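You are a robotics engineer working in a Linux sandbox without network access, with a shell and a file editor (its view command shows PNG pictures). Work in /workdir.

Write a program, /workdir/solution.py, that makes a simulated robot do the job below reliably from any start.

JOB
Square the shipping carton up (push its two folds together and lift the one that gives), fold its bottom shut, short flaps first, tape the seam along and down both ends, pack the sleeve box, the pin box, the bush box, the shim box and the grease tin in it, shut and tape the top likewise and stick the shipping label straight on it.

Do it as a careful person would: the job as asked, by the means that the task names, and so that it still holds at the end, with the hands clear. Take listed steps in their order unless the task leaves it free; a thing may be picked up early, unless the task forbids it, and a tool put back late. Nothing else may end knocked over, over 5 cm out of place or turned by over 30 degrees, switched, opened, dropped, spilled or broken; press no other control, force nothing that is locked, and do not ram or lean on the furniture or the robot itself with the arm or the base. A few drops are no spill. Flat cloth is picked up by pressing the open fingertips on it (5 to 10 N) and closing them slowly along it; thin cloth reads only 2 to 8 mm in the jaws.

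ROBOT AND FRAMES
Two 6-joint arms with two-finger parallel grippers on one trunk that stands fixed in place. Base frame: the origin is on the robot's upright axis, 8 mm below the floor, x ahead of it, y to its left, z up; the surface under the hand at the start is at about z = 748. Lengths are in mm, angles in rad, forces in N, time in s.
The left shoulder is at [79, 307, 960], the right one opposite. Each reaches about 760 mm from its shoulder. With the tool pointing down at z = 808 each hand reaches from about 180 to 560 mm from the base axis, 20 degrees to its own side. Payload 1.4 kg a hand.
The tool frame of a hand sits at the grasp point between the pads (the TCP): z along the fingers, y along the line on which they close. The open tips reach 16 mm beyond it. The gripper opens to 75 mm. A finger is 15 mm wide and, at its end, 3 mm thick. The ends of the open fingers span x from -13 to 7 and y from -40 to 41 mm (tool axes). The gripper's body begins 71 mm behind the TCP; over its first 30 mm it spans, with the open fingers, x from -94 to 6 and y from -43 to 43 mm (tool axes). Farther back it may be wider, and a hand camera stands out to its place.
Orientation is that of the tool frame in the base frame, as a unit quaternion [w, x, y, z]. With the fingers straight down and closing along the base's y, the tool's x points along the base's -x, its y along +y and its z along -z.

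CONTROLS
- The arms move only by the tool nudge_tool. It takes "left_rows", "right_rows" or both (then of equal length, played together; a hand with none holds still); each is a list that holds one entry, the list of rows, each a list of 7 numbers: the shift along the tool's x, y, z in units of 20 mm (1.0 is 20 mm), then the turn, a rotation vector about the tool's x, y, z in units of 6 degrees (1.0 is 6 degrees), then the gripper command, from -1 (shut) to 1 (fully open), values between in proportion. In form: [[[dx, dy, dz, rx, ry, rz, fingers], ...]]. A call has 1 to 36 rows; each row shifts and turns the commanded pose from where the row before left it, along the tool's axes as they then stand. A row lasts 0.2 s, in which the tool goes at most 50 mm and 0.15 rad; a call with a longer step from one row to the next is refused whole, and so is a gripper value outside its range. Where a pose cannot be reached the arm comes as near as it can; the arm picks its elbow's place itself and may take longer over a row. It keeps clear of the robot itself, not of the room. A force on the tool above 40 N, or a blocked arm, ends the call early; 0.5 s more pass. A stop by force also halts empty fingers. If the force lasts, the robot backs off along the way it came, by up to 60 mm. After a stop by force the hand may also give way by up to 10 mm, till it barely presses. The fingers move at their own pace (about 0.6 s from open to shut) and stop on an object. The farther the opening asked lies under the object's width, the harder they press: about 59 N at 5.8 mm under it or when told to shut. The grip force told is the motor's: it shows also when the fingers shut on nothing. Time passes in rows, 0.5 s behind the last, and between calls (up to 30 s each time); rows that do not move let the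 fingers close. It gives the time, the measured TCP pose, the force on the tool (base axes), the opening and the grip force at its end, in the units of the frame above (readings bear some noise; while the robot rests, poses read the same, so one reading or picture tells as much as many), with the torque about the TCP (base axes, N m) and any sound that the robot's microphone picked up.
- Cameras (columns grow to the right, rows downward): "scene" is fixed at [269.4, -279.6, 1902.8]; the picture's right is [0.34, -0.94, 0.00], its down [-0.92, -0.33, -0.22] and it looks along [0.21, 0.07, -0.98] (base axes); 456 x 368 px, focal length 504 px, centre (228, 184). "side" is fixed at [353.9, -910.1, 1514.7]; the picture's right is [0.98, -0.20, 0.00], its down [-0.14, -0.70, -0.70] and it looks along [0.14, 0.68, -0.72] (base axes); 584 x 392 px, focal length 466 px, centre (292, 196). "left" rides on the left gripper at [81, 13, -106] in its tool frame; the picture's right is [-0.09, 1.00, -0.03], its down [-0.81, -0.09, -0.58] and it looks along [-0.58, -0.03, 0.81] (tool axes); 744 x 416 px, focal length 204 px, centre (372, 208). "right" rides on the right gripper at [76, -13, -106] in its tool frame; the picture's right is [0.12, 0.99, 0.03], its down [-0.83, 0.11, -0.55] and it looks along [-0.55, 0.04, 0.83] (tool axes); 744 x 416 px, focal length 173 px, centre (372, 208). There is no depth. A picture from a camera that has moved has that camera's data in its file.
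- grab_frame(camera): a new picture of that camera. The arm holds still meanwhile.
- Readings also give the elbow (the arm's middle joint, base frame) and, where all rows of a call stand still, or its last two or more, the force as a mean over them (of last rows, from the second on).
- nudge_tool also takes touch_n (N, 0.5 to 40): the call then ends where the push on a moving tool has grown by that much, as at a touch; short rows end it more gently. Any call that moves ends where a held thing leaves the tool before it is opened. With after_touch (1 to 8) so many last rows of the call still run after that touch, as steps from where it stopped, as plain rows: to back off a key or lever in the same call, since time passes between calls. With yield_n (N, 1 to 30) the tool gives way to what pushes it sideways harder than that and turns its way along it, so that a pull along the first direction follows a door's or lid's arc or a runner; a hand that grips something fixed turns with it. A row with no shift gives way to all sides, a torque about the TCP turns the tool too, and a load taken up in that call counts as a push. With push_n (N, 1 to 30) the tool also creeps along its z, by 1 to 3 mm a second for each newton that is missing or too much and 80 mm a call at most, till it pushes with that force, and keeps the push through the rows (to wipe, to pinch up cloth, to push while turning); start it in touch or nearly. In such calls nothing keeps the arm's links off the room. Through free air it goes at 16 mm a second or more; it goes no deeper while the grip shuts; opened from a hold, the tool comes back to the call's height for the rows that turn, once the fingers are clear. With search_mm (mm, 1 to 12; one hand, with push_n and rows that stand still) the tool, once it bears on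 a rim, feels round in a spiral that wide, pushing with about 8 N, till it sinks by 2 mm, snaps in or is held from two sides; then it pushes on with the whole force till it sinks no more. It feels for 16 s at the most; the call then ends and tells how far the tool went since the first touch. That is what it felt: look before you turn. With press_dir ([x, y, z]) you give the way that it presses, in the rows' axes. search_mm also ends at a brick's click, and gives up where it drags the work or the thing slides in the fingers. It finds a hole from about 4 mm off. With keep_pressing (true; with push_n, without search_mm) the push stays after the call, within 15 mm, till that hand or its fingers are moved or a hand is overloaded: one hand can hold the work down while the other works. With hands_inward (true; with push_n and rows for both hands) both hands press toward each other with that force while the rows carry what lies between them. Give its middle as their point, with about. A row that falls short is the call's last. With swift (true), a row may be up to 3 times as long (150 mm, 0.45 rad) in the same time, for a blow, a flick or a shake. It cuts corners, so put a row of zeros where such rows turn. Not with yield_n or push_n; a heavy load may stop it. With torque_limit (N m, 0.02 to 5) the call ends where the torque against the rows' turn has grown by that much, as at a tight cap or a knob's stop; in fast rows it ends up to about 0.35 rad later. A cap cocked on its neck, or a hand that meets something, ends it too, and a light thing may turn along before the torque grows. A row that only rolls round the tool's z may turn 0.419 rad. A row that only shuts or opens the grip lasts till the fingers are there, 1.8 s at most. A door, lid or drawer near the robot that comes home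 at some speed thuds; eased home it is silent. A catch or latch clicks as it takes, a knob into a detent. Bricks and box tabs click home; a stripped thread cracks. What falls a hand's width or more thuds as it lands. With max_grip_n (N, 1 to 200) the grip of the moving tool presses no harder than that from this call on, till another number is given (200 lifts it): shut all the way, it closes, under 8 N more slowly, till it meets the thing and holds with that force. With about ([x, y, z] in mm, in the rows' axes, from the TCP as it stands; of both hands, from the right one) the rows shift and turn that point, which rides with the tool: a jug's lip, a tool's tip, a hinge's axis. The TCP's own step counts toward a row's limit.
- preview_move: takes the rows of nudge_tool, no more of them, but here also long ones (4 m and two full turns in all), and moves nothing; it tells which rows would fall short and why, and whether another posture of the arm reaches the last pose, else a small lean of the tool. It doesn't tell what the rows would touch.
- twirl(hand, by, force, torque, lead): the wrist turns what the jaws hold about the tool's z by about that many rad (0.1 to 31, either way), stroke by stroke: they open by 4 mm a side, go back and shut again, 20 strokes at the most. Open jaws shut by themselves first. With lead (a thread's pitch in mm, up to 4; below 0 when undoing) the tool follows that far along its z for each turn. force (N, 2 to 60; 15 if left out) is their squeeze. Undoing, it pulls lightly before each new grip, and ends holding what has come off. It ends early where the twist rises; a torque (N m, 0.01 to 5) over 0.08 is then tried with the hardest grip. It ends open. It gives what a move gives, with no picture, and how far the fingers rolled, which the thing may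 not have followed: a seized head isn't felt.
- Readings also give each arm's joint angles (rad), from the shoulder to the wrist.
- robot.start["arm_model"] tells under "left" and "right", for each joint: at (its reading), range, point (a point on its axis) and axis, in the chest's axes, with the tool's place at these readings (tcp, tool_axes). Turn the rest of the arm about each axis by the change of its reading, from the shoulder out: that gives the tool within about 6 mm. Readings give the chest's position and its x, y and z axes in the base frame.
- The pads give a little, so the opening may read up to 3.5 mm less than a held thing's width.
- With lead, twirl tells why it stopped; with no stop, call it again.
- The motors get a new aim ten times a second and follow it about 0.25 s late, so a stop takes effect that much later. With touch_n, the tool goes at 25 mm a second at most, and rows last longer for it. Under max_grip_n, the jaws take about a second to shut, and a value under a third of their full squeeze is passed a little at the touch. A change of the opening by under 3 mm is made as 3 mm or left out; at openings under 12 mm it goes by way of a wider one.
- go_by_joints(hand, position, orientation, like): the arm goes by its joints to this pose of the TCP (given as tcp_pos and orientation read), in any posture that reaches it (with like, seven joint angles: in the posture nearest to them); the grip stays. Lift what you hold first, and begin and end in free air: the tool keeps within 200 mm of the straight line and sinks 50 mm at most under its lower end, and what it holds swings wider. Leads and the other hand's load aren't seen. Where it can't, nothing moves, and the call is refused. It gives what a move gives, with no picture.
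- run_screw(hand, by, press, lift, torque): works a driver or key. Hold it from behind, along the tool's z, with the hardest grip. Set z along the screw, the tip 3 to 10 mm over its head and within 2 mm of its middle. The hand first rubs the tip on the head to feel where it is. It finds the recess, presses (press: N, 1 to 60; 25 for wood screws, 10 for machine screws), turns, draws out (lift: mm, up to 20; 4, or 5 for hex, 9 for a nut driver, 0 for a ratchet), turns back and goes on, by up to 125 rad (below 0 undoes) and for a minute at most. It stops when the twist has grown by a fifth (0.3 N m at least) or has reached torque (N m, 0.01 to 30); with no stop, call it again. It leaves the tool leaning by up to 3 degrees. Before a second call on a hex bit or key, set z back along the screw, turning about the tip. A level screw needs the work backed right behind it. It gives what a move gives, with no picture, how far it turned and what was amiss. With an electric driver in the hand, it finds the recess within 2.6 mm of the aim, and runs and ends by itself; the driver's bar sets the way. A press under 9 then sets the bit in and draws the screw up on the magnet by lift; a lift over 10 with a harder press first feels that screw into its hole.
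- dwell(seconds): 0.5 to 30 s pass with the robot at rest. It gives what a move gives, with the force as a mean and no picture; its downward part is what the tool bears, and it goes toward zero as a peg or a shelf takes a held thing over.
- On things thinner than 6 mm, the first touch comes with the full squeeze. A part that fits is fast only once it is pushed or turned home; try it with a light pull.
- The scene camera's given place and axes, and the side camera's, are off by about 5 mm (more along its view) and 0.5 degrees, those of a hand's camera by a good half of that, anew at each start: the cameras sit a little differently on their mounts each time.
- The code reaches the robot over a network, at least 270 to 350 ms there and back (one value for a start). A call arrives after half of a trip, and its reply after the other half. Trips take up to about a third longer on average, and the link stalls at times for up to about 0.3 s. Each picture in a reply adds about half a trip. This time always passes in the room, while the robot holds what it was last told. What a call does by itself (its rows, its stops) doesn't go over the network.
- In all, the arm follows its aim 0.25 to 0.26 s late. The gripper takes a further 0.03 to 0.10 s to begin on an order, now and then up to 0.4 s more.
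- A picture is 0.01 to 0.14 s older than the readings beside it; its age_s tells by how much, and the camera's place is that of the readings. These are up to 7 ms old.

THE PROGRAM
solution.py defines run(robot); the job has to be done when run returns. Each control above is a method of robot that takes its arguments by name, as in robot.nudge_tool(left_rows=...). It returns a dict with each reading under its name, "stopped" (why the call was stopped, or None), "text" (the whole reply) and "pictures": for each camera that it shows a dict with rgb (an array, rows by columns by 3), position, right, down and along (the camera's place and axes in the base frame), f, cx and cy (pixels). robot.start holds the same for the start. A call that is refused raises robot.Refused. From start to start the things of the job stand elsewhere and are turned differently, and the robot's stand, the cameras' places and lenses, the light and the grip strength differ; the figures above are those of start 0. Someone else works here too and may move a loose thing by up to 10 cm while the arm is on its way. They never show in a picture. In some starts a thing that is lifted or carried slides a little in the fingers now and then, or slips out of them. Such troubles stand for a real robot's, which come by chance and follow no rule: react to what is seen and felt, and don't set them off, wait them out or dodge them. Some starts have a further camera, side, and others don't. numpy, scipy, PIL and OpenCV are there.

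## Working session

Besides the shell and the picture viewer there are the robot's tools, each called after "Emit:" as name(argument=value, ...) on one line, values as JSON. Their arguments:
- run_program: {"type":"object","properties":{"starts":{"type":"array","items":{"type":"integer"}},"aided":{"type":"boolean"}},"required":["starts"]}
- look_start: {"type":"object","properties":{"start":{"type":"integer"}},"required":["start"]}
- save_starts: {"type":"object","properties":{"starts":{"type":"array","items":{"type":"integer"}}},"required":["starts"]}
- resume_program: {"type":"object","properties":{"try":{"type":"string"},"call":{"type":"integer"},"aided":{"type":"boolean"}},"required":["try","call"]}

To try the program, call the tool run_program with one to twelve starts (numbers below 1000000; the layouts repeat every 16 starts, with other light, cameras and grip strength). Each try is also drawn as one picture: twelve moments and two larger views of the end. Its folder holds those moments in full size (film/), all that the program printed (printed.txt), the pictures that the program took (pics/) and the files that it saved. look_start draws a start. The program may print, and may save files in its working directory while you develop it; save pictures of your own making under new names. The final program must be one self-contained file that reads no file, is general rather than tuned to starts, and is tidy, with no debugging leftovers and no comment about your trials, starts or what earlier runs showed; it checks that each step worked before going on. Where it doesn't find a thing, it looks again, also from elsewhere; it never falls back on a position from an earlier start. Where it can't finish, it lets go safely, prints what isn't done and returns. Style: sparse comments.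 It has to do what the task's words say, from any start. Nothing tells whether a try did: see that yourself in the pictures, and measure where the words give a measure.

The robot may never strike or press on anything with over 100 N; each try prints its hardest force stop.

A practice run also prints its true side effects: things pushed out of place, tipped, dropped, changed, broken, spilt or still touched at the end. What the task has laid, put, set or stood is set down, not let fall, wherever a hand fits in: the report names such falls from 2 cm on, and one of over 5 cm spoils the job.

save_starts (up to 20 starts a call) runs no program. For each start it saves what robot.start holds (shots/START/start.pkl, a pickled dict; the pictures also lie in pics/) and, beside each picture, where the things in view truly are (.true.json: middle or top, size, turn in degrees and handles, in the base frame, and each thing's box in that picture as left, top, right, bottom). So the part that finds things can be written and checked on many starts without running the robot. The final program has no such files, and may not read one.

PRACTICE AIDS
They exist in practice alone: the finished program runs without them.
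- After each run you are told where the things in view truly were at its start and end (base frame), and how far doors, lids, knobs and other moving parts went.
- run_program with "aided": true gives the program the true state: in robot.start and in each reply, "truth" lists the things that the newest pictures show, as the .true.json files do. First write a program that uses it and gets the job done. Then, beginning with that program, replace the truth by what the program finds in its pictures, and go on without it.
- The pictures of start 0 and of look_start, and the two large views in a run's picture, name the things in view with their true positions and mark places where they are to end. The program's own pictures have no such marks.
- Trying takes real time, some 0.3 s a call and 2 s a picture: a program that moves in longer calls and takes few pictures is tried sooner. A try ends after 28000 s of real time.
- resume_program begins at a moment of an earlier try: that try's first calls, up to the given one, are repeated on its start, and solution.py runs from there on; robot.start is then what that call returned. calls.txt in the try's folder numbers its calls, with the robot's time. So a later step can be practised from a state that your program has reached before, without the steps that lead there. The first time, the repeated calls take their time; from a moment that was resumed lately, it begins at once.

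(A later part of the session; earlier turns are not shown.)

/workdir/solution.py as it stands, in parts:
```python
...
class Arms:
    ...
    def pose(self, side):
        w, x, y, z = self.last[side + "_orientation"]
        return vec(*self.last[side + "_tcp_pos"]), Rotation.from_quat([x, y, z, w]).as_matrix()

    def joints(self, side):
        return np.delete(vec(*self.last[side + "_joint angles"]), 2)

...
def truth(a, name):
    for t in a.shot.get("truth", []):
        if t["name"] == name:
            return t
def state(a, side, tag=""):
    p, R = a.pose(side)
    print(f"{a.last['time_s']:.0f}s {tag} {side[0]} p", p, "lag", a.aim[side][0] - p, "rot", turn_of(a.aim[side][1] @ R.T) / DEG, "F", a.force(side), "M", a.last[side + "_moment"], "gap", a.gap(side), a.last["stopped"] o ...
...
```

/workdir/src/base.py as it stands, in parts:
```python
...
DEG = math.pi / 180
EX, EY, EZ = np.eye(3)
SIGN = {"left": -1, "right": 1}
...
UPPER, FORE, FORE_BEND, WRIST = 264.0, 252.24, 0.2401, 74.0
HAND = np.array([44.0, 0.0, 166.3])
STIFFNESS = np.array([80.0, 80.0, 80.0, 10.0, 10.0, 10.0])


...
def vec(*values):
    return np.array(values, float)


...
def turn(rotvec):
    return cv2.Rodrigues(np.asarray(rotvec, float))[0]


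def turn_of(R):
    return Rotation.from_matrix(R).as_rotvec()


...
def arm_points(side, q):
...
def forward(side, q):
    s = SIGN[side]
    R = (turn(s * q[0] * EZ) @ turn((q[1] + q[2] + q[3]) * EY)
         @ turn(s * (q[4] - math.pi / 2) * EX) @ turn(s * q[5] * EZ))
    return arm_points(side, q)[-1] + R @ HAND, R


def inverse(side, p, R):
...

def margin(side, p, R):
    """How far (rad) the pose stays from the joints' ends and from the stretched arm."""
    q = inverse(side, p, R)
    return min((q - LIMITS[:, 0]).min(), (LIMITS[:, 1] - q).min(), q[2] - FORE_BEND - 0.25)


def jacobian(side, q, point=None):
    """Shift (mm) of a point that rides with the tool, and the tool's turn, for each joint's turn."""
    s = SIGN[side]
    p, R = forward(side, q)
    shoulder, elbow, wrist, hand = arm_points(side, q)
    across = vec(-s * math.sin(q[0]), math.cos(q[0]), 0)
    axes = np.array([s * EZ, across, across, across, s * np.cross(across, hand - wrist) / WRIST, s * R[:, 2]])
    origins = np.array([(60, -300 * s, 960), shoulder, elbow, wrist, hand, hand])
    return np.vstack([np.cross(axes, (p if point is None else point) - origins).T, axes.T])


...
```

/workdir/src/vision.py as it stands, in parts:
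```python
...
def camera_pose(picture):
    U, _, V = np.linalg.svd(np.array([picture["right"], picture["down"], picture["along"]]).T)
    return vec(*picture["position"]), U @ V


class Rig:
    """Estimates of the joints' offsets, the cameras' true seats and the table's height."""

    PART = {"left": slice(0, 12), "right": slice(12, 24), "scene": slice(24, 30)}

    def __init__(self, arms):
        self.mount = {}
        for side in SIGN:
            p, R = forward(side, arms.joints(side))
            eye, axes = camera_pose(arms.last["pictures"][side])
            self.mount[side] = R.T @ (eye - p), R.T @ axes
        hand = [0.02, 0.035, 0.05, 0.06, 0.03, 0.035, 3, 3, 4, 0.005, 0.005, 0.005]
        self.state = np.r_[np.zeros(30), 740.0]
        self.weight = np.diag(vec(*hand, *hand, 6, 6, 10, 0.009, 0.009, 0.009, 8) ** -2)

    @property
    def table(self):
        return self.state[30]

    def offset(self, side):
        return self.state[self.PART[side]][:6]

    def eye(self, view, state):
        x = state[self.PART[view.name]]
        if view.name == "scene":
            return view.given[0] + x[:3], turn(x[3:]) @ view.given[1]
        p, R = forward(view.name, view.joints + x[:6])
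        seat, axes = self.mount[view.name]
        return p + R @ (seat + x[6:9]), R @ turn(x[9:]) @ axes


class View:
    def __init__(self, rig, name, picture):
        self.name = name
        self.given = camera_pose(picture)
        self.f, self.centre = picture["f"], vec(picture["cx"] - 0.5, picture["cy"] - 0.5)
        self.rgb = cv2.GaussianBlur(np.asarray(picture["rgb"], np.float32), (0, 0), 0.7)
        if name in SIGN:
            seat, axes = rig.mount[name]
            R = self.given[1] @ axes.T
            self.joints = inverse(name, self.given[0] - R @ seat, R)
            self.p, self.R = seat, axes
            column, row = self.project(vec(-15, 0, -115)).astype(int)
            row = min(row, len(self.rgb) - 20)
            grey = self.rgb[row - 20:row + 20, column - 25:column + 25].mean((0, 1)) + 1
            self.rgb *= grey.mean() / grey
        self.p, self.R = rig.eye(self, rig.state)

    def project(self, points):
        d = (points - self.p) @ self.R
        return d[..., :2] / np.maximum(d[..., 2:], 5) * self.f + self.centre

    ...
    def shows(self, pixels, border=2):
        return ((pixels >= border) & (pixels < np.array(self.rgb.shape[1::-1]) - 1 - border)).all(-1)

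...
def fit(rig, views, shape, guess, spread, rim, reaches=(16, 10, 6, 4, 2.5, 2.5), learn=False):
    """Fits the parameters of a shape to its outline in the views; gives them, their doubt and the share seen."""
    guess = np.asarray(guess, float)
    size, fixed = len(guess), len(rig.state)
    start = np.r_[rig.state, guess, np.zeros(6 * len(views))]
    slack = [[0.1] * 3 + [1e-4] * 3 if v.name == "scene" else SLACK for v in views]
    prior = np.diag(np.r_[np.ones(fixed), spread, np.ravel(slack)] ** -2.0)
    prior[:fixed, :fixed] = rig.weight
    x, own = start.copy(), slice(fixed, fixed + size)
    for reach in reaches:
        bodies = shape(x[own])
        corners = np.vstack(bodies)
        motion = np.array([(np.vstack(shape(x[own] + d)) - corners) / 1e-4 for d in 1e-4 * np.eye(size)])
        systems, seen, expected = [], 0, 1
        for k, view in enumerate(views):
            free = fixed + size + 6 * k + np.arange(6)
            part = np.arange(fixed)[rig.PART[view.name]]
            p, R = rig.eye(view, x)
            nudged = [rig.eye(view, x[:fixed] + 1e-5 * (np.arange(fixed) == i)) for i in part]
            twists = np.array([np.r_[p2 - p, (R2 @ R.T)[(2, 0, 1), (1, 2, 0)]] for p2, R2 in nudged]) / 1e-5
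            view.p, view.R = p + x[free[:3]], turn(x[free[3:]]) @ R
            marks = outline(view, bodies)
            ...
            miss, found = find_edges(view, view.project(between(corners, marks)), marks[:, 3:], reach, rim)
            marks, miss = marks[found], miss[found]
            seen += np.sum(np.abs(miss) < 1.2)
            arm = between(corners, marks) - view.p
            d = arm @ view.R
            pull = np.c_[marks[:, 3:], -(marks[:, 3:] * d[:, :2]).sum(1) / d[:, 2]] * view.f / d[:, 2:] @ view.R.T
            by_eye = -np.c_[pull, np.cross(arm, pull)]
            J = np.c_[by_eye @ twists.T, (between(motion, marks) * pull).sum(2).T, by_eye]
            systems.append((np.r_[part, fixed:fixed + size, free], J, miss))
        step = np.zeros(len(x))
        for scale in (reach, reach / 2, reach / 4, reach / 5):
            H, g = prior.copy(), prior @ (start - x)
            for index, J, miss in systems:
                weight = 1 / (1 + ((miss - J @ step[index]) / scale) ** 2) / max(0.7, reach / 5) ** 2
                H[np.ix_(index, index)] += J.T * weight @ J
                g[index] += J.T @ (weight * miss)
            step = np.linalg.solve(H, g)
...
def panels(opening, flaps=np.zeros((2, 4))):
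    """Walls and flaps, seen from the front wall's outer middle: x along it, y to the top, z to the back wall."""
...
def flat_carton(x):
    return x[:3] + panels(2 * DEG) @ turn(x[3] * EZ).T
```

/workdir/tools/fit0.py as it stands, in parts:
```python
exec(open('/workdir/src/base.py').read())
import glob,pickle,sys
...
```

```bash
cd /workdir
python3 - <<'EOF'
import re
b=open('src/base.py').read()
b=b[:b.index('def jacobian')]+'''def jacobian(side, q):
    """Shift (mm) and turn of the tool for each joint's turn."""
    s = SIGN[side]
    p, R = forward(side, q)
    shoulder, elbow, wrist, hand = arm_points(side, q)
    across = vec(-s * math.sin(q[0]), math.cos(q[0]), 0)
    axes = np.array([s * EZ, across, across, across, s * np.cross(across, hand - wrist) / WRIST, s * R[:, 2]])
    origins = np.array([(60, -300 * s, 960), shoulder, elbow, wrist, hand, hand])
    return np.vstack([np.cross(axes, p - origins).T, axes.T])


def gravity(side, q):
    """Torque (N m) of the arm's own weight at each joint."""
    shoulder, elbow, wrist, hand = arm_points(side, q)
    p, R = forward(side, q)
    arms = np.array([(shoulder + elbow) / 2, (elbow + wrist) / 2, hand, p + R @ vec(-35, 0, -95)]) - p
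    wrenches = np.c_[np.zeros((4, 2)), -np.ones(4), -arms[:, 1], arms[:, 0], np.zeros(4)]
    carried = np.arange(6) < vec(2, 3, 4, 6)[:, None]
    return vec(12.2, 8.3, 7.5, 6.9) @ (wrenches @ jacobian(side, q) * carried) / 1000
'''
b=b.replace('''def margin(side, p, R):
    """How far (rad) the pose stays from the joints' ends and from the stretched arm."""
    q = inverse(side, p, R)
''','''def margin(q):
    """How far (rad) the joints stay from their ends and from the stretched arm."""
''').replace('STIFFNESS = np.array([80.0, 80.0, 80.0, 10.0, 10.0, 10.0])','STIFFNESS = np.array([80.0, 80.0, 80.0, 10.0, 10.0, 10.0])\nGEAR_GIVE = np.array([0.0008, 0.0012, 0.0006, 0.007, 0.009, 0.008])')
open('src/base.py','w').write(b)
v=open('src/vision.py').read()
v=v[:v.index('class Rig')]+'''class Rig:
    """Estimates of the joints' offsets, the seats of the cameras and arms, and the table's height."""

    PART = {"left": slice(0, 17), "right": slice(17, 34), "scene": slice(34, 40)}

    def __init__(self, start):
        self.mount = {}
        for side in SIGN:
            p, R = forward(side, np.delete(start[side + "_joint angles"], 2))
            eye, axes = camera_pose(start["pictures"][side])
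            self.mount[side] = R.T @ (eye - p), R.T @ axes
        arm = [0.02, 0.03, 0.04, 0.06, 0.03, 0.035, 3, 3, 4, 0.005, 0.005, 0.005, 4, 3, 3, 0.005, 0.006]
        trunk = np.zeros((5, 41))
        trunk[:, 12:17] = trunk[:, 29:34] = np.diag([12, 5, 5, 0.01, 0.025])
        self.state = np.r_[np.zeros(40), 740.0]
        self.weight = np.linalg.inv(np.diag(vec(*arm, *arm, 5, 5, 10, 0.009, 0.009, 0.009, 8) ** 2) + trunk.T @ trunk)

    @property
    def table(self):
        return self.state[-1]

    def tool(self, side, q, state=None, weight=None):
        """Where the tool truly is at these joint readings."""
        x = (self.state if state is None else state)[self.PART[side]]
        p, R = forward(side, q + x[:6] + GEAR_GIVE * (gravity(side, q) if weight is None else weight))
        lean, foot = turn([x[15], x[16], 0]), vec(60, 0, 900)
        return foot + x[12:15] + lean @ (p - foot), lean @ R

    def posture(self, side, p, R, exact=True):
        """The joint readings at which the tool truly has this pose."""
        x = self.state[self.PART[side]]
        lean, foot = turn([x[15], x[16], 0]), vec(60, 0, 900)
        q = inverse(side, foot + lean.T @ (p - foot - x[12:15]), lean.T @ R) - x[:6]
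        return q - GEAR_GIVE * gravity(side, q) if exact else q

    def eye(self, view, state):
        x = state[self.PART[view.name]]
        if view.name == "scene":
            return view.given[0] + x[:3], turn(x[3:]) @ view.given[1]
        p, R = self.tool(view.name, view.joints, state, view.weight)
        seat, axes = self.mount[view.name]
        return p + R @ (seat + x[6:9]), R @ turn(x[9:12]) @ axes


'''+v[v.index('class View'):]
v=v.replace("            self.p, self.R = seat, axes\n","            self.weight = gravity(name, self.joints)\n            self.p, self.R = seat, axes\n")
v=v.replace('''        bodies = shape(x[own])
        corners = np.vstack(bodies)
        motion = np.array([(np.vstack(shape(x[own] + d)) - corners) / 1e-4 for d in 1e-4 * np.eye(size)])
''','''        level = x[fixed - 1] * EZ
        bodies = [body + level for body in shape(x[own])]
        corners = np.vstack(bodies)
        motion = np.array([0 * corners + EZ] + [(np.vstack(shape(x[own] + d)) + level - corners) / 1e-4
                                                for d in 1e-4 * np.eye(size)])
''').replace("np.r_[part, fixed:fixed + size, free]","np.r_[part, fixed - 1:fixed + size, free]")
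v=v.replace("return x[:3] + panels(2 * DEG) @ turn(x[3] * EZ).T","return vec(x[0], x[1], 0) + panels(2 * DEG) @ turn(x[2] * EZ).T")
open('src/vision.py','w').write(v)
EOF
cat > src/motion.py <<'EOF'
class Arm:
    """One arm's wanted pose, and the command that gets the soft joints there against friction and load."""

    def __init__(self, side, rig, reply):
        self.side, self.rig = side, rig
        self.read(reply)
        self.opening = self.gap
        self.burden = 0.0, np.zeros(3)
        self.relax()

    def read(self, reply):
        self.joints = np.delete(vec(*reply[self.side + "_joint angles"]), 2)
        self.p, self.R = self.rig.tool(self.side, self.joints)
        self.gap = reply[self.side + "_finger_gap"]
        self.force = vec(*reply.get(self.side + "_mean force", reply[self.side + "_ft_force"]))

    def relax(self):
        self.aim, self.push = (self.p, self.R), np.zeros(3)
        self.wanted = self.command = self.joints
        self.lead = np.zeros(6)

    def friction(self):
        load = np.abs(gravity(self.side, self.wanted))
        return (vec(5, 4, 4, 7, 7, 9) + vec(0, 1.9, 1.7, 5, 22, 0) * load) / 1000

    def step(self, p, R, opening, push):
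        q = self.rig.posture(self.side, p, R)
        band = np.maximum(self.friction(), np.abs(self.lead) - 0.3 * np.abs(q - self.wanted))
        self.lead = np.clip(self.lead + 5 * (q - self.wanted), -band, band)
        self.aim, self.wanted, self.opening, self.push = (p, R), q, opening, push
        weight, centre = self.burden
        wrench = np.r_[push + weight * EZ, np.cross(R @ centre, weight * EZ)]
        return np.r_[q + self.lead + wrench @ jacobian(self.side, q) / 1000 * (1 / STIFFNESS + GEAR_GIVE), opening]

    def correct(self):
        miss = self.wanted - self.joints
        lead = np.where(miss * self.lead > 0, self.lead + miss, 0.7 * np.sign(miss) * self.friction())
        lead = np.sign(miss) * np.clip(np.abs(lead), 0.7 * self.friction(), 3 * self.friction() + 0.01)
        self.lead = np.where(np.abs(miss) > vec(2, 2, 2, 4, 4, 10) / 1000, lead, self.lead)

    def row(self, order):
        (p, R), (p2, R2) = forward(self.side, self.command), forward(self.side, order)
        return [*(R.T @ (p2 - p) / 20).tolist(), *(turn_of(R.T @ R2) / (6 * DEG)).tolist(),
                float(np.clip(order[6] / 37.5 - 1, -1, 1))]


class Body:
    def __init__(self, robot):
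        self.robot, self.last = robot, robot.start
        self.rig = Rig(robot.start)
        self.arms = {side: Arm(side, self.rig, robot.start) for side in SIGN}
        self.left, self.right = self.arms["left"], self.arms["right"]

    def view(self, camera):
        return View(self.rig, camera, self.robot.grab_frame(camera=camera)["pictures"][camera])

    def play(self, tracks, **options):
        """Plays equally long lists of (position, rotation, opening, push); gives the reason of a stop."""
        arms = [self.arms[side] for side in tracks]
        rows = []
        for steps in zip(*tracks.values()):
            orders = [arm.step(*step) for arm, step in zip(arms, steps)]
            whole = np.array([arm.row(order) for arm, order in zip(arms, orders)])
            size = np.linalg.norm(whole[:, :6].reshape(-1, 2, 3), axis=2) / (2.35, 1.35)
            for remaining in range(1 + int(size.max()), 0, -1):
                rows.append([])
                for arm, order in zip(arms, orders):
                    part = np.r_[arm.command + (order[:6] - arm.command) / remaining, order[6]]
                    rows[-1].append(arm.row(part))
                    arm.command = part[:6]
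        for first in range(0, len(rows), 36):
            batch = zip(*rows[first:first + 36])
            self.last = self.robot.nudge_tool(**{side + "_rows": [list(own)] for side, own in zip(tracks, batch)},
                                              **options)
            for arm in self.arms.values():
                arm.read(self.last)
            if self.last["stopped"]:
                for arm in arms:
                    arm.relax()
                return self.last["stopped"]
        return None

    def move(self, speed=150, spin=0.6, rest=0, **request):
        """Goes straight through the waypoints given as left= and right=; see at()."""
        paths = {side: request.pop(side) for side in SIGN if side in request}
        paths = {side: [path] if isinstance(path, tuple) else path for side, path in paths.items()}
        tracks = {side: [] for side in paths}
        here = {side: (*self.arms[side].aim, self.arms[side].opening, self.arms[side].push) for side in paths}
        for k in range(max(map(len, paths.values()))):
            goal = {side: [old if new is None else new for old, new in zip(here[side], at(*path[min(k, len(path) - 1)]))]
                    for side, path in paths.items()}
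            twist = {side: turn_of(here[side][1].T @ goal[side][1]) for side in paths}
            seconds = max(max(np.linalg.norm(goal[s][0] - here[s][0]) / speed, np.linalg.norm(twist[s]) / spin,
                              np.linalg.norm(goal[s][3] - here[s][3]) / 20) for s in paths)
            count = max(1, math.ceil(seconds / 0.2 - 1e-6))
            for side in paths:
                (p, R, _, push), (p2, _, opening, push2) = here[side], goal[side]
                tracks[side] += [(p + t * (p2 - p), R @ turn(t * twist[side]), opening, push + t * (push2 - push))
                                 for t in np.arange(1, count + 1) / count]
            here = goal
        return self.play({side: track + track[-1:] * rest for side, track in tracks.items()}, **options)

    def go(self, arm, *path, **options):
        return self.move(**{arm.side: list(path)}, **options)

    def grip(self, arm, opening, **options):
        return self.go(arm, at(opening=opening), **options)

    def settle(self, *arms, within=1.5, tries=4):
        for _ in range(tries):
            arms = [arm for arm in arms if np.linalg.norm(arm.p - arm.aim[0]) > within]
            if not arms:
                break
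            for arm in arms:
                arm.correct()
            self.move(rest=1, **{arm.side: at() for arm in arms})

    def swing(self, **paths):
        """Goes through free air by these waypoints, with evenly turning joints."""
        tracks = {}
        for side, path in paths.items():
            q, opening, track = self.arms[side].wanted, self.arms[side].opening, []
            for point in [path] if isinstance(path, tuple) else path:
                p, R, new, _ = at(*point)
                opening = opening if new is None else new
                change = self.rig.posture(side, p, R) - q
                twists = np.array([jacobian(side, q + t * change) @ change for t in (0, 0.5, 1)])
                count = 1 + int((np.linalg.norm(twists.reshape(3, 2, 3), axis=2) / (44, 0.13)).max())
                track += [(*self.rig.tool(side, q + t * change), opening, np.zeros(3))
                          for t in np.arange(1, count + 1) / count]
                q = q + change
            tracks[side] = track
        count = max(map(len, tracks.values()))
        return self.play({side: track + track[-1:] * (count - len(track)) for side, track in tracks.items()})


def at(p=None, R=None, opening=None, push=None):
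    """A waypoint: pose, opening (mm) and the force (N) to exert there. What is left out stays as it is."""
    return p, R, opening, push
EOF
cat > src/dbg.py <<'EOF'
import pickle, os, time, base64, zlib, traceback
np.set_printoptions(precision=1, suppress=True, linewidth=200)
_print = print
_log = open("log.txt", "w")
def print(*args, **kw):
    _print(*args, **kw, file=_log, flush=True)
class Spy:
    def __init__(s, robot):
        s.r, s.start, s.Refused, s.n, s.truth, s.pics, s.tag = robot, robot.start, robot.Refused, 0, {}, 0, ""
        s.note(robot.start)
    def note(s, reply):
        s.fresh = {t["name"]: t for t in reply.get("truth", [])}
        s.truth.update(s.fresh)
    def __getattr__(s, name):
        def call(**kw):
            s.n += 1
            reply = getattr(s.r, name)(**kw)
            s.note(reply)
            if reply.get("stopped"): print("STOP", s.n, reply["stopped"][:150])
            if name == "grab_frame":
                os.makedirs("d", exist_ok=True)
                pickle.dump(dict(pictures={kw["camera"]: reply["pictures"][kw["camera"]]}, truth=list(s.fresh.values()), rig=vars(J.rig)), open(f"d/{s.n:04d}_{kw['camera']}{s.tag}.pkl", "wb"))
            return reply
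        return call
def snap(*cams, tag=""):
    S.tag = tag and "_" + tag
    for c in cams: S.grab_frame(camera=c)
    S.tag = ""
def _pack(o, memo):
    if isinstance(o, Spy): return ("__spy__",)
    if type(o).__name__ in globals() and type(o) is globals()[type(o).__name__] and hasattr(o, "__dict__"):
        if id(o) not in memo:
            memo[id(o)] = d = {"__cls__": type(o).__name__}
            d.update({k: _pack(v, memo) for k, v in vars(o).items()})
        return memo[id(o)]
    if isinstance(o, dict): return {k: _pack(v, memo) for k, v in o.items() if k not in ("pictures", "truth")}
    if isinstance(o, (list, tuple)): return type(o)(_pack(v, memo) for v in o)
    return o
def _unpack(o, memo):
    if isinstance(o, tuple) and len(o) == 1 and isinstance(o[0], str) and o[0] == "__spy__": return S
    if isinstance(o, dict) and "__cls__" in o:
        if id(o) not in memo:
            memo[id(o)] = x = object.__new__(globals()[o["__cls__"]])
            vars(x).update({k: _unpack(v, memo) for k, v in o.items() if k != "__cls__"})
        return memo[id(o)]
    if isinstance(o, dict): return {k: _unpack(v, memo) for k, v in o.items()}
    if isinstance(o, (list, tuple)): return type(o)(_unpack(v, memo) for v in o)
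    return o
def mark(name):
    pickle.dump((S.n, S.truth, _pack(J, {})), open(f"mark_{name}.pkl", "wb"))
    print(f"== {name} call {S.n} t {J.last['time_s']:.0f}")
RESUME = None
def run(robot):
    global S, J
    S = Spy(robot)
    names = list(STEPS)
    if RESUME:
        S.n, old, d = pickle.loads(zlib.decompress(base64.b64decode(RESUME[1])))
        S.truth = {**old, **S.truth}
        d["__cls__"] = "Job"
        J = _unpack(d, {})
        names = names[names.index(RESUME[0]) + 1:] if RESUME[0] in names else names
    else:
        J = Job(S)
    try:
        for name in names:
            getattr(J, name)(); mark(name)
    except Exception:
        print(traceback.format_exc()[-900:])
def down(heading, tilt=0.0, roll=0.0, lean=0.0):
    return turn(heading * DEG * EZ) @ turn(lean * DEG * EX) @ turn((180 - tilt) * DEG * EY) @ turn(roll * DEG * EZ)
def brief(arm, tag=""):
    print(tag, arm.side[0], np.round(arm.p), "off", arm.p - arm.aim[0], "F", arm.force)
def ang(*names):
    th = {"".join(w[0] if w != "back" else "k" for w in n.split()[2:]): t for n, t in S.fresh.items() if "shipping carton" in n}
    if "kw" in th: th["w"] = {"now": 180 - th["kw"]["now"]}
    for n in ("lw", "rw"):
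        if n in th: th["w"] = th[n]
    return " ".join(f"{n}={th[n]['now']:.1f}" if n in th else f"{n}=?" for n in names) + " in " + str([int(v) for v in th["i"]["top"]] + [int(th["i"]["yaw"])] if "i" in th else "") + (f" tilt {th['']['tilt']}" if "" in th else "")
def flatframe():
    t = S.truth["shipping carton inside"]
    u = turn(t["yaw"] * DEG * EZ) @ EX; v = np.cross(EZ, u)
    return vec(*t["top"]) + 42 * v - 78.7 * EZ, u, v
EOF
cat > build.py <<'EOF'
#!/usr/bin/env python3
"""build.py exp/X.py [RUN[:start] MARK]: dev solution.py; with RUN MARK embeds the state after that step."""
import sys,glob,base64,zlib,pickle,os
lib=[f for f in ('base','vision','motion','plan','things','job') if os.path.exists(f'/workdir/src/{f}.py')]
parts=[open(f'/workdir/src/{f}.py').read().strip('\n') for f in lib]
if sys.argv[1]!='final': parts+=[open('/workdir/src/dbg.py').read(),open(sys.argv[1]).read()]
if len(sys.argv)>2:
    run,*st=sys.argv[2].split(':');d=glob.glob('/workdir/runs/%03d_*%s'%(int(run),'start'+st[0] if st else ''))[0]
    raw=open(f'{d}/mark_{sys.argv[3]}.pkl','rb').read()
    parts.append(f'RESUME = ({sys.argv[3]!r}, {base64.b64encode(zlib.compress(raw))!r})')
    print('resume try',os.path.basename(d),'call',pickle.loads(raw)[0])
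open('/workdir/solution.py','w').write('\n\n\n'.join(parts)+'\n')
compile(open('/workdir/solution.py').read(),'solution.py','exec')
EOF
cat > dry.py <<'EOF'
#!/usr/bin/env python3
"""dry.py START: runs solution.py on an ideal kinematic robot, reports poses out of reach."""
import sys,os,pickle,json,glob,traceback
os.makedirs('/tmp/dry',exist_ok=True);os.chdir('/tmp/dry')
G={};exec(compile(open('/workdir/solution.py').read(),'/workdir/solution.py','exec'),G);np=G['np']
class Fake:
    class Refused(Exception): pass
    def __init__(s,i):
        s.start=pickle.load(open(f'/workdir/shots/{i}/start.pkl','rb'))
        s.start['truth']=[] if G['RESUME'] else list({t['name']:t for f in glob.glob(f'/workdir/shots/{i}/pics/*.true.json') for t in json.load(open(f))['things']}.values())
        s.r=dict(s.start);s.seen=set();s.n=0
    def nudge_tool(s,**k):
        s.r=dict(s.r);s.n+=1
        for side,arm in G['J'].arms.items():
            s.r.update({side+'_finger_gap':arm.opening,side+'_joint angles':list(np.insert(arm.wanted,2,0))})
            for row in k.get(side+'_rows',[[]])[0]:
                assert np.linalg.norm(row[:3])*20<=50 and np.linalg.norm(row[3:6])*6*np.pi/180<=.15,row
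                n=len(k[side+'_rows'][0])
        s.r['time_s']+=.9+.2*n
        return s.r
    def dwell(s,seconds): return s.r
    def grab_frame(s,camera): return {'pictures':{camera:s.start['pictures'][camera]},'truth':s.start['truth']}
f=Fake(sys.argv[1]);step=G['Arm'].step
def check(arm,*a):
    o=step(arm,*a);m=G['margin'](arm.wanted)
    if m<0:
        ln=tuple(f'{x.name}:{x.line[:50]}' for x in traceback.extract_stack() if x.filename.endswith('solution.py') and x.name not in('run','play','move','go','<listcomp>'))
        if ln not in f.seen: print('REACH',arm.side,round(m,2),a[0].round(),np.array2string(arm.wanted,precision=2),*ln[-2:])
        f.seen.add(ln)
    return o
G['Arm'].step=check;G['fit']=lambda rig,views,shape,guess,*a,**k:(np.array(guess,float),np.zeros(len(guess)),.8)
G['run'](f);print('dry',f.n,'calls',round(f.r['time_s']),'s');t=open('log.txt').read()
if 'Error' in t or 'Failure' in t: print(t[-900:])
EOF
cat > exp/common.py <<'EOF'
class Common(Body):
    def calibrate(self):
        c, u, v = flatframe()
        rig = self.rig
        rng = np.random.default_rng(3)
        views = []
        ring = np.array([c + x * u + y * v for x in np.linspace(-110, 260, 9) for y in np.linspace(-123, 123, 6) if abs(x - 75) > 180 or abs(y) > 120])
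        park = {o: (vec(200, -SIGN[o] * 560, 980), down(-SIGN[o] * 60, 10), 0) for o in SIGN}
        self.swing(**park); views.append(self.view("scene"))
        for s in SIGN:
            w = View(rig, s, self.robot.start["pictures"][s])
            poses = []
            while len(poses) < 150:
                p = vec(rng.uniform(230, 680), rng.uniform(-520, 300), c[2] + rng.uniform(120, 260))
                hd = math.degrees(math.atan2(p[1] + 300 * SIGN[s], p[0] - 60))
                R = turn(hd * DEG * EZ) @ turn((180 - rng.uniform(-35, 70)) * DEG * EY) @ turn(rng.uniform(-60, 60) * DEG * EX) @ turn(rng.uniform(-115, 115) * DEG * EZ)
                if margin(inverse(s, p, R)) < 0.08: continue
                w.p, w.R = p + R @ rig.mount[s][0], R @ rig.mount[s][1]
                if w.p[2] < c[2] + 150 or w.p[0] < 170: continue
                px = w.project(ring)
                ok = w.shows(px) & ~((np.abs(px[:, 0] - 372) < np.minimum(110, px[:, 1] - 190)))
                if ok.mean() > 0.7 and np.linalg.norm(w.p - ring.mean(0)) < 400: poses.append(inverse(s, p, R))
            Q = np.array(poses); pick = [0]
            while len(pick) < 11: pick.append(np.min([np.linalg.norm((Q - Q[i]) * (3, 1.5, 1, 1, 1, .6), axis=1) for i in pick], 0).argmax())
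            while pick:
                q = self.arms[s].wanted
                i = min(pick, key=lambda i: np.abs(Q[i] - q).sum()); pick.remove(i)
                if min(forward(s, q + t * (Q[i] - q))[0][2] for t in np.linspace(0, 1, 12)) < c[2] + 95: continue
                self.swing(**{s: rig.tool(s, Q[i])}); views.append(self.view(s))
            self.swing(**{s: park[s]})
        self.flat, doubt, seen = fit(rig, views, flat_carton, [c[0], c[1], math.atan2(u[1], u[0])], [2, 2, .005], card_rim, (30, 25, 20, 12, 8, 5, 3, 2.5, 2.5), True)
        print(len(views), c, self.flat, doubt, seen, rig.table)
        if hasattr(fit, "debug"): print("slack", fit.debug[0][44:].reshape(-1, 6).std(0) * [1, 1, 1, 1e3, 1e3, 1e3])
    def axes(self):
        u = turn(self.flat[2] * EZ) @ EX
        return vec(*self.flat[:2], self.rig.table), u, np.cross(EZ, u)
EOF
cat exp/common.py > /tmp/c.py; cat > exp/e1.py <<'EOF'
class Job(Common):
    def touch(self):
        z = self.rig.table
        for arm, x, y in ((self.right, 262, -330), (self.left, 400, 330)):
            for R in (down(0, 0), down(0, 25, 60), down(0, 10, -60, 25)):
                tip = min((vec(a, b, 15.5) for a in (-3, 7) for b in (-3, 3)), key=lambda t: (R @ t)[2])
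                p = vec(x, y, z) - R @ tip
                self.swing(**{arm.side: (p + 60 * EZ, R)}); e0 = arm.p - arm.aim[0]
                self.go(arm, at(p + 12 * EZ), speed=80); e1 = arm.p - arm.aim[0]
                self.settle(arm, tries=1, within=0); e2 = arm.p - arm.aim[0]
                self.settle(arm, tries=1, within=0); e3 = arm.p - arm.aim[0]
                self.go(arm, at(p - 3 * EZ, push=-3 * EZ), speed=30, rest=2)
                print(e0, e1, e2, e3, "touch", (arm.p + arm.R @ tip)[2] - z, arm.force)
                self.go(arm, at(p + 60 * EZ, push=0 * EZ))
STEPS = ["calibrate", "touch"]
EOF
sed -i "s#open(sys.argv\[1\]).read()\]#open('/workdir/exp/common.py').read(),open(sys.argv[1]).read()]#" build.py; ./build.py exp/e1.py && ./dry.py 7
```

```text
dry 26 calls 97 s
23 [ 420.  -171.3  730.3] [ 420.  -171.3   -1.6] [0. 0. 0.] 0.8 740.0
== calibrate call 48 t 94
Traceback (most recent call last):
  File "/workdir/solution.py", line 553, in run
    getattr(J, name)(); mark(name)
    ~~~~~~~~~~~~~~~~^^
  File "/workdir/solution.py", line 620, in touch
    self.go(arm, at(p + 12 * EZ), speed=80); e1 = arm.p - arm.aim[0]
    ~~~~~~~^^^^^^^^^^^^^^^^^^^^^^^^^^^^^^^^
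  File "/workdir/solution.py", line 449, in go
    return self.move(**{arm.side: list(path)}, **options)
           ~~~~~~~~~^^^^^^^^^^^^^^^^^^^^^^^^^^^^^^^^^^^^^
  File "/workdir/solution.py", line 446, in move
    return self.play({side: track + track[-1:] * rest for side, track in tracks.items()}, **options)
                                                                                            ^^^^^^^
NameError: name 'options' is not defined
```

```bash
cd /workdir && python3 - <<'EOF'
m=open('src/motion.py').read()
m=m.replace("for side, track in tracks.items()}, **options)","for side, track in tracks.items()}, **request)")
m=m.replace("        self.p, self.R = self.rig.tool(self.side, self.joints)\n","")
m=m.replace("        self.aim, self.push = (self.p, self.R), np.zeros(3)\n","        self.push = np.zeros(3)\n")
m=m.replace("self.aim, self.wanted, self.opening, self.push = (p, R), q, opening, push","self.wanted, self.opening, self.push = q, opening, push")
m=m.replace("    def read(self, reply):",'''    @property
    def aim(self):
        return self.rig.tool(self.side, self.wanted)

    @property
    def p(self):
        return self.rig.tool(self.side, self.joints)[0]

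    @property
    def R(self):
        return self.rig.tool(self.side, self.joints)[1]

    def read(self, reply):''')
open('src/motion.py','w').write(m)
EOF
./build.py exp/e1.py && ./dry.py 7
```

```text
dry 49 calls 144 s
```

Emit:
run_program(starts=[7], aided=true)

```text
start 7: the program ran to its end; ended at 153 s after 84 calls; force stops 1, the hardest at 43 N; side effects: none; picture: runs/017_start7/film.png
truly, at the start (base frame, mm): shipping carton middle [420.0, -171.0, 732.0], turned -89.0 degrees; sleeve box middle [406.0, 61.0, 744.0], turned -161.0 degrees; shipping carton inside top [378.0, -172.0, 809.0], turned -89.0 degrees; pin box middle [397.0, 159.0, 744.0], turned -80.0 degrees; bush box middle [484.0, 234.0, 746.0], turned 162.0 degrees; shim box middle [304.0, 177.0, 743.0], turned -47.0 degrees; grease tin middle [305.0, 94.0, 746.0], turned 114.0 degrees; shipping label middle [575.0, 121.0, 806.0], turned -85.0 degrees; shipping carton left bottom flap middle [337.0, -137.0, 739.0], turned to 0.0 degrees (shut 90.0, open 0.0); shipping carton left wall middle [419.0, -136.0, 739.0], turned to 2.0 degrees (shut 90.0, open 0.0); shipping carton front bottom flap middle [333.0, -173.0, 732.0], turned to 0.0 degrees (shut 90.0, open 0.0); shipping carton left top flap middle [502.0, -135.0, 739.0], turned to 0.0 degrees (shut 90.0, open 0.0); shipping carton front top flap middle [506.0, -170.0, 732.0], turned to 0.0 degrees (shut 90.0, open 0.0); shipping carton back bottom flap middle [335.0, -322.0, 741.0], turned to 0.0 degrees (shut 90.0, open 0.0); shipping carton back wall middle [422.0, -321.0, 741.0], turned to 178.0 degrees (shut 90.0, open 0.0); label feeder middle [601.0, 123.0, 768.0], turned -85.0 degrees
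truly, at the end (base frame, mm): sleeve box middle [406.0, 61.0, 744.0], turned -161.0 degrees; shipping carton inside top [460.0, -157.0, 809.0], turned -78.0 degrees; pin box middle [397.0, 159.0, 744.0], turned -80.0 degrees; bush box middle [484.0, 234.0, 746.0], turned 162.0 degrees; shim box middle [304.0, 177.0, 743.0], turned -47.0 degrees; grease tin middle [305.0, 94.0, 746.0], turned 114.0 degrees; shipping label middle [575.0, 121.0, 806.0], turned -85.0 degrees; shipping carton back bottom flap middle [448.0, -313.0, 741.0], turned to 0.4 degrees (shut 90.0, open 0.0); shipping carton right bottom flap middle [459.0, -346.0, 735.0], turned to -0.0 degrees (shut 90.0, open 0.0); shipping carton front bottom flap middle [416.0, -166.0, 732.0], turned to 0.1 degrees (shut 90.0, open 0.0); shipping carton left bottom flap middle [413.0, -131.0, 739.0], turned to -0.0 degrees (shut 90.0, open 0.0); shipping carton back wall middle [533.0, -294.0, 741.0], turned to 178.0 degrees (shut 90.0, open 0.0); red tape gun middle [429.0, -535.0, 759.0], turned -35.0 degrees; label feeder middle [601.0, 123.0, 768.0], turned -85.0 degrees; shipping carton left wall middle [493.0, -113.0, 739.0], turned to 2.0 degrees (shut 90.0, open 0.0); shipping carton back top flap middle [617.0, -276.0, 741.0], turned to -0.0 degrees (shut 90.0, open 0.0)
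truly, parts that move: shipping carton left bottom flap turns from 90 (shut) to 0 (open) degrees: 0 at the start, 0 to 0 on the way, -0 at the end; shipping carton left wall turns from 90 (shut) to 0 (open) degrees: 2 at the start, 2 to 2 on the way, 2 at the end; shipping carton front bottom flap turns from 90 (shut) to 0 (open) degrees: 0 at the start, 0 to 0.1 on the way, 0.1 at the end; shipping carton left top flap turns from 90 (shut) to 0 (open) degrees: 0 at the start, 0 to 0 on the way, -0 at the end; shipping carton front top flap turns from 90 (shut) to 0 (open) degrees: 0 at the start, 0 to 0 on the way, 0 at the end; shipping carton back bottom flap turns from 90 (shut) to 0 (open) degrees: 0 at the start, 0 to 0.4 on the way, 0.4 at the end; shipping carton back wall turns from 90 (shut) to 0 (open) degrees: 178 at the start, 178 to 178 on the way, 178 at the end; shipping carton back top flap turns from 90 (shut) to 0 (open) degrees: 0 at the start, 0 to 0 on the way, -0 at the end
```

```bash
cd /workdir && ./lg
```

```text
STOP 46 stopped in row 14 (right hand): the force on the tool passed its limit at 43 N (the readings are from after the stop); the commanded pose is now the m
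23 [ 420.  -171.3  730.3] [ 420.9 -171.5   -1.6] [1.9 1.8 0. ] 0.5687637161667886 730.8408562457314
slack [0.4 0.5 0.8 4.8 3.  2.7]
== calibrate call 48 t 89
[-9.6 -6.9 -2.7] [-9.1 -6.5 -1.8] [-7.1 -2.2 -4.1] [-2.3 -1.4 -1. ] touch 0.22336791520126553 [-0.3 -0.2  9.8]
[-7.2 -6.4  1.4] [-9.7 -3.3 24.6] [-6.7 -4.8 24.1] [-7.7 -4.3 23.7] touch 35.738623063247246 [ 0.6 -0.2  2.1]
[  6.7 -11.3  43.9] [ 4.6 -7.6 47.3] [-4.2 -4.  37.7] [-6.3 -4.5 36.2] touch 37.06122156671108 [ 0.  -0.4  2.1]
[  58.5 -262.8  257.5] [  68.5 -261.9  245. ] [  62.4 -262.4  215.2] [  62.6 -258.9  208. ] touch 216.845337987829 [ 4.4 -3.7  2.3]
[  48.8 -259.3  239.1] [  67.5 -258.2  253.9] [  64.3 -258.4  234. ] [  65.7 -257.4  228.2] touch 227.04691331670995 [-0.5 -0.3  2.2]
[  48.5 -256.8  246. ] [  65.7 -257.8  253.4] [  65.1 -254.1  227.8] [  65.1 -259.6  223.7] touch 228.29412371956846 [ 2.7 -3.5  1.7]
== touch call 84 t 152
```

```bash
cd /workdir && tail -42 runs/017_start7/calls.txt | cut -c1-260 | awk 'NR==4||NR==6||NR==7||NR==13||NR==25'; ls runs/017_start7/film
```

```text
46 84.7 s nudge_tool
48 89.2 s nudge_tool
49 93.2 s nudge_tool
55 103.0 s nudge_tool
67 123.2 s nudge_tool
00_0s.png
01_10s.png
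02_22s.png
03_39s.png
04_53s.png
05_67s.png
06_81s.png
07_95s.png
08_107s.png
09_121s.png
10_135s.png
11_153s.png
```

View /workdir/runs/017_start7/film.png

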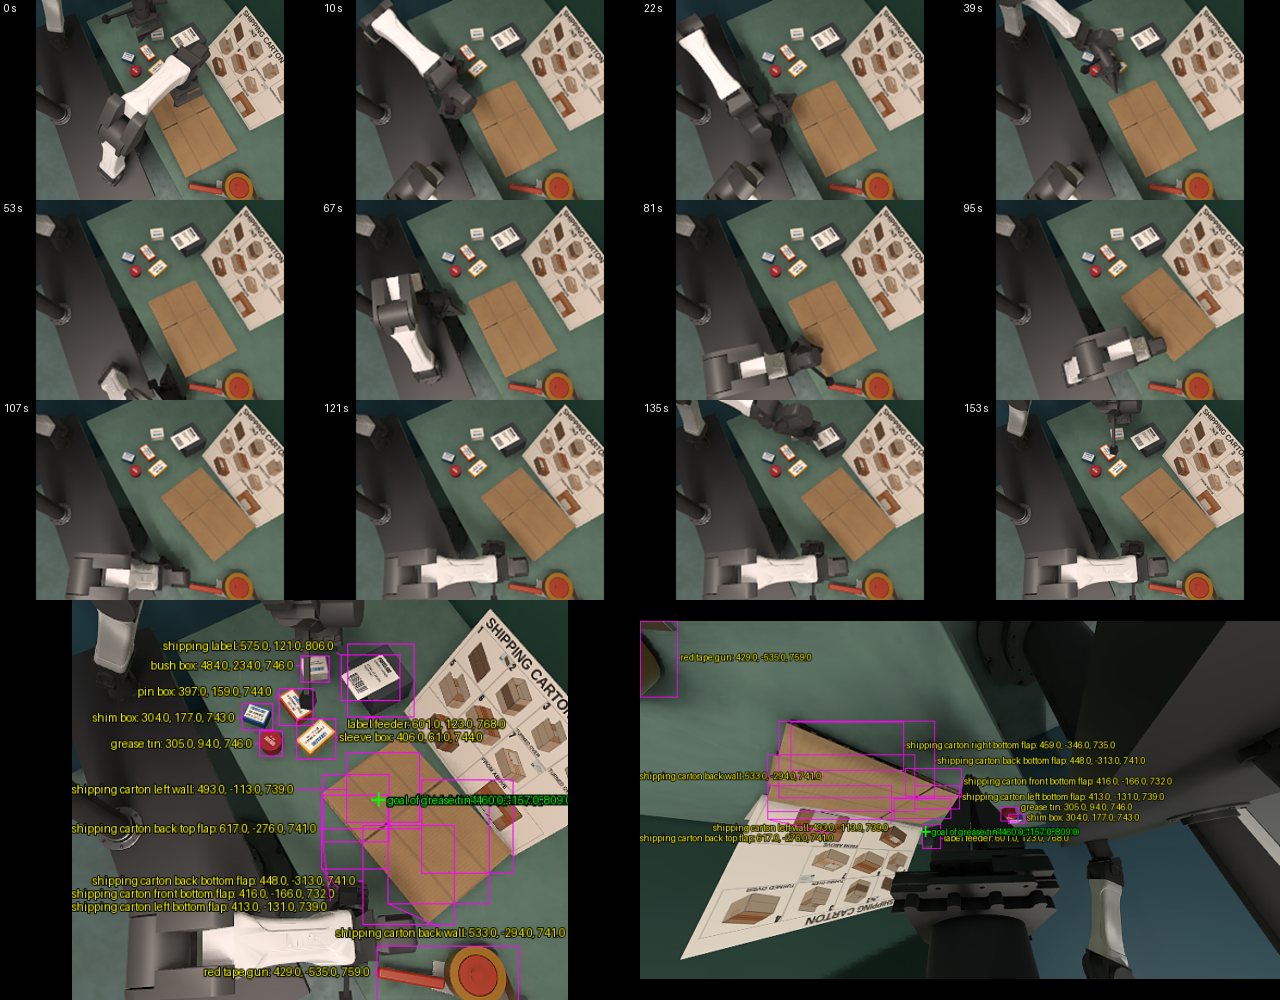

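```bash
cd /workdir && python3 - <<'EOF'
m=open('src/dbg.py').read()
m=m.replace('''            if reply.get("stopped"): print("STOP", s.n, reply["stopped"][:150])
''','''            if reply.get("stopped"): print("STOP", s.n, reply["stopped"][:110])
            if name != "grab_frame":
                open("text.txt", "a").write(f"{s.n} " + " | ".join(l for l in reply.get("text", "").split("\\n") if not l.startswith(("left_", "right_", "chest"))) + " LAG " + str([np.round(1000 * (a.command - np.delete(reply[k + "_joint angles"], 2))).astype(int).tolist() for k, a in J.arms.items() if k + "_joint angles" in reply]) + "\\n")
''')
open('src/dbg.py','w').write(m)
EOF
sed -i 's/^STEPS.*/STEPS = ["calibrate"]/' exp/e1.py; ./build.py exp/e1.py && ./dry.py 7
```

```text
dry 25 calls 94 s
```

Emit:
run_program(starts=[7], aided=true)

```text
start 7: the program ran to its end; ended at 89 s after 48 calls; force stops 1, the hardest at 41 N; side effects: none; picture: runs/018_start7/film.png
truly, at the start (base frame, mm): shipping carton middle [420.0, -171.0, 732.0], turned -89.0 degrees; sleeve box middle [406.0, 61.0, 744.0], turned -161.0 degrees; shipping carton inside top [378.0, -172.0, 809.0], turned -89.0 degrees; pin box middle [397.0, 159.0, 744.0], turned -80.0 degrees; bush box middle [484.0, 234.0, 746.0], turned 162.0 degrees; shim box middle [304.0, 177.0, 743.0], turned -47.0 degrees; grease tin middle [305.0, 94.0, 746.0], turned 114.0 degrees; shipping label middle [575.0, 121.0, 806.0], turned -85.0 degrees; shipping carton left bottom flap middle [337.0, -137.0, 739.0], turned to 0.0 degrees (shut 90.0, open 0.0); shipping carton left wall middle [419.0, -136.0, 739.0], turned to 2.0 degrees (shut 90.0, open 0.0); shipping carton front bottom flap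 middle [333.0, -173.0, 732.0], turned to 0.0 degrees (shut 90.0, open 0.0); shipping carton left top flap middle [502.0, -135.0, 739.0], turned to 0.0 degrees (shut 90.0, open 0.0); shipping carton front top flap middle [506.0, -170.0, 732.0], turned to 0.0 degrees (shut 90.0, open 0.0); shipping carton back bottom flap middle [335.0, -322.0, 741.0], turned to 0.0 degrees (shut 90.0, open 0.0); shipping carton back wall middle [422.0, -321.0, 741.0], turned to 178.0 degrees (shut 90.0, open 0.0); label feeder middle [601.0, 123.0, 768.0], turned -85.0 degrees
truly, at the end (base frame, mm): sleeve box middle [404.0, 64.0, 744.0], turned -159.0 degrees; shipping carton inside top [384.0, -175.0, 809.0], turned -42.0 degrees; pin box middle [397.0, 159.0, 744.0], turned -80.0 degrees; bush box middle [484.0, 234.0, 746.0], turned 162.0 degrees; shim box middle [304.0, 177.0, 743.0], turned -47.0 degrees; grease tin middle [305.0, 94.0, 746.0], turned 114.0 degrees; shipping label middle [575.0, 121.0, 806.0], turned -85.0 degrees; red tape gun middle [429.0, -535.0, 759.0], turned -35.0 degrees; shipping carton back bottom flap middle [465.0, -308.0, 741.0], turned to 0.4 degrees (shut 90.0, open 0.0)
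truly, parts that move: shipping carton left bottom flap turns from 90 (shut) to 0 (open) degrees: 0 at the start, 0 to 0 on the way, -0 at the end; shipping carton left wall turns from 90 (shut) to 0 (open) degrees: 2 at the start, 2 to 2 on the way, 2 at the end; shipping carton front bottom flap turns from 90 (shut) to 0 (open) degrees: 0 at the start, 0 to 0 on the way, 0 at the end; shipping carton left top flap turns from 90 (shut) to 0 (open) degrees: 0 at the start, 0 to 0 on the way, -0 at the end; shipping carton front top flap turns from 90 (shut) to 0 (open) degrees: 0 at the start, 0 to 0 on the way, 0 at the end; shipping carton back bottom flap turns from 90 (shut) to 0 (open) degrees: 0 at the start, 0 to 0.4 on the way, 0.4 at the end; shipping carton back wall turns from 90 (shut) to 0 (open) degrees: 178 at the start, 178 to 178 on the way, 178 at the end; shipping carton back top flap turns from 90 (shut) to 0 (open) degrees: 0 at the start, 0 to 0 on the way, 0 at the end
```

```bash
cd /workdir && cut -c1-420 runs/018*/text.txt
```

```text
1 time_s: 3.1 | left joints allow a turn about the tool's z of: [2.094, -2.094] | right joints allow a turn about the tool's z of: [2.094, -2.094] LAG [[-5, -21, 14, -15, -17, -21], [6, -12, 9, -13, -12, -13]]
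3 time_s: 9.9 | left joints allow a turn about the tool's z of: [1.047, -3.142] LAG [[-5, 18, -13, 10, -8, -18], [7, -12, 9, -13, -7, 0]]
5 time_s: 12.9 | left joints allow a turn about the tool's z of: [0.698, -3.491] LAG [[0, -27, 10, -14, -42, -18], [7, -12, 9, -13, -7, 0]]
7 time_s: 16.4 | left joints allow a turn about the tool's z of: [0.524, -3.491] LAG [[1, -25, 10, -54, 23, -14], [7, -12, 9, -13, -7, 0]]
9 time_s: 19.6 | left joints allow a turn about the tool's z of: [1.571, -2.443] LAG [[1, -22, -20, 34, 39, 31], [7, -12, 9, -13, -7, 0]]
11 time_s: 21.7 | left joints allow a turn about the tool's z of: [1.92, -2.269] LAG [[-4, 21, -10, 84, 53, 47], [7, -12, 9, -11, -7, 0]]
13 time_s: 25.0 | left hand out of reach, approached as far as the arm can: row 10 (row 10: the arm would meet the other arm; short by 9.0 mm and 0.122 rad) | left joints allow a turn about the tool's z of: [0.0, -2.793] LAG [[78, 279, -293, 412, -151, -474], [7, -12, 9, -11, -7, 0]]
15 time_s: 33.0 | left joints allow a turn about the tool's z of: [4.014, 0.0] LAG [[99, 574, -913, 946, -182, -115], [7, -12, 7, -11, -7, 0]]
17 time_s: 35.3 | left joints allow a turn about the tool's z of: [4.014, 0.0] LAG [[93, 391, -958, 1178, -180, -255], [7, -12, 7, -11, -7, 0]]
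19 time_s: 38.7 | left joints allow a turn about the tool's z of: [4.189, 0.0] LAG [[159, 592, -1271, 1555, 239, -331], [7, -12, 7, -11, -7, 0]]
21 time_s: 40.2 | left hand out of reach, approached as far as the arm can: row 1 (row 1: joint 6 at its end (1 is at the shoulder); short by 8.0 mm and 0.035 rad) | left joints allow a turn about the tool's z of: [4.189, 0.0] LAG [[-234, 1020, -1480, 476, -511, -378], [7, -12, 7, -11, -7, 0]]
23 time_s: 42.9 | left joints allow a turn about the tool's z of: [3.84, -0.349] LAG [[-540, 705, -192, -535, -703, -453], [7, -12, 7, -11, -7, 0]]
25 time_s: 46.3 | left hand out of reach, approached as far as the arm can: row 10 (row 10: joint 4 at its end (1 is at the shoulder); short by 12.0 mm and 0.035 rad) | left joints allow a turn about the tool's z of: [0.524, -0.524] LAG [[-907, 664, 31, -330, -52, -880], [7, -12, 7, -11, -7, 0]]
26 time_s: 49.2 | right joints allow a turn about the tool's z of: [1.571, -2.618] LAG [[-902, 664, 31, -348, -43, -845], [8, 24, 0, -21, -22, 30]]
28 time_s: 52.3 | right joints allow a turn about the tool's z of: [0.349, -2.618] LAG [[-900, 664, 31, -348, -41, -845], [-1, 10, 9, 9, -28, -10]]
30 time_s: 57.1 | right joints allow a turn about the tool's z of: [0.698, -3.665] LAG [[-900, 664, 31, -348, -41, -845], [10, -10, -15, 16, 31, 26]]
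32 time_s: 60.3 | right joints allow a turn about the tool's z of: [0.0, -4.189] LAG [[-900, 664, 31, -348, -41, -845], [6, 13, 14, -24, 39, 28]]
34 time_s: 66.9 | right hand out of reach, approached as far as the arm can: row 26 (row 26: the arm would meet the robot's body; short by 2.0 mm and 0.122 rad) | right joints allow a turn about the tool's z of: [1.745, 0.0] LAG [[-900, 664, 31, -348, -41, -845], [78, 120, -18, 79, -23, -473]]
36 time_s: 70.2 | right joints allow a turn about the tool's z of: [3.491, -0.698] LAG [[-900, 664, 31, -348, -41, -845], [280, 509, -532, 305, 168, -265]]
38 time_s: 73.6 | right hand out of reach, approached as far as the arm can: row 10 (row 10: the arm would meet the robot's body; short by 17.0 mm and 0.035 rad) | right joints allow a turn about the tool's z of: [1.222, 0.0] LAG [[-900, 664, 31, -348, -41, -845], [788, 425, -494, 198, 626, 176]]
40 time_s: 75.5 | right hand out of reach, approached as far as the arm can: row 3 (row 3: the arm would meet the robot's body; short by 2.0 mm and 0.07 rad) | right joints allow a turn about the tool's z of: [0.873, 0.0] LAG [[-900, 664, 31, -348, -41, -845], [667, 295, -145, -537, 314, 2477]]
42 time_s: 77.6 | right joints allow a turn about the tool's z of: [0.873, -0.175] LAG [[-900, 664, 31, -349, -41, -845], [1121, -169, 9, -610, 518, 2836]]
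44 time_s: 80.5 | right hand out of reach, approached as far as the arm can: row 7 (row 7: joint 6 at its end (1 is at the shoulder); short by 18.0 mm and 0.122 rad) | right joints allow a turn about the tool's z of: [4.363, 0.0] LAG [[-900, 664, 31, -349, -41, -845], [-349, 457, -603, -372, -592, 232]]
46 time_s: 84.7 | right joints allow a turn about the tool's z of: [2.793, -1.396] | stops so far: 1, the hardest at 41 N | stopped in row 15 (right hand): the force on the tool passed its limit at 41 N (the readings are from after the stop); the commanded pose is now the measured one LAG [[-900, 662, 31, -349, -41, -845], [308, 342, -1473, 1674, 10, 1670]]
48 time_s: 89.1 | right joints allow a turn about the tool's z of: [2.094, -2.094] | stops so far: 1, the hardest at 41 N LAG [[-902, 662, 31, -349, -41, -845], [-49, -158, 132, -13, -38, 37]]
```

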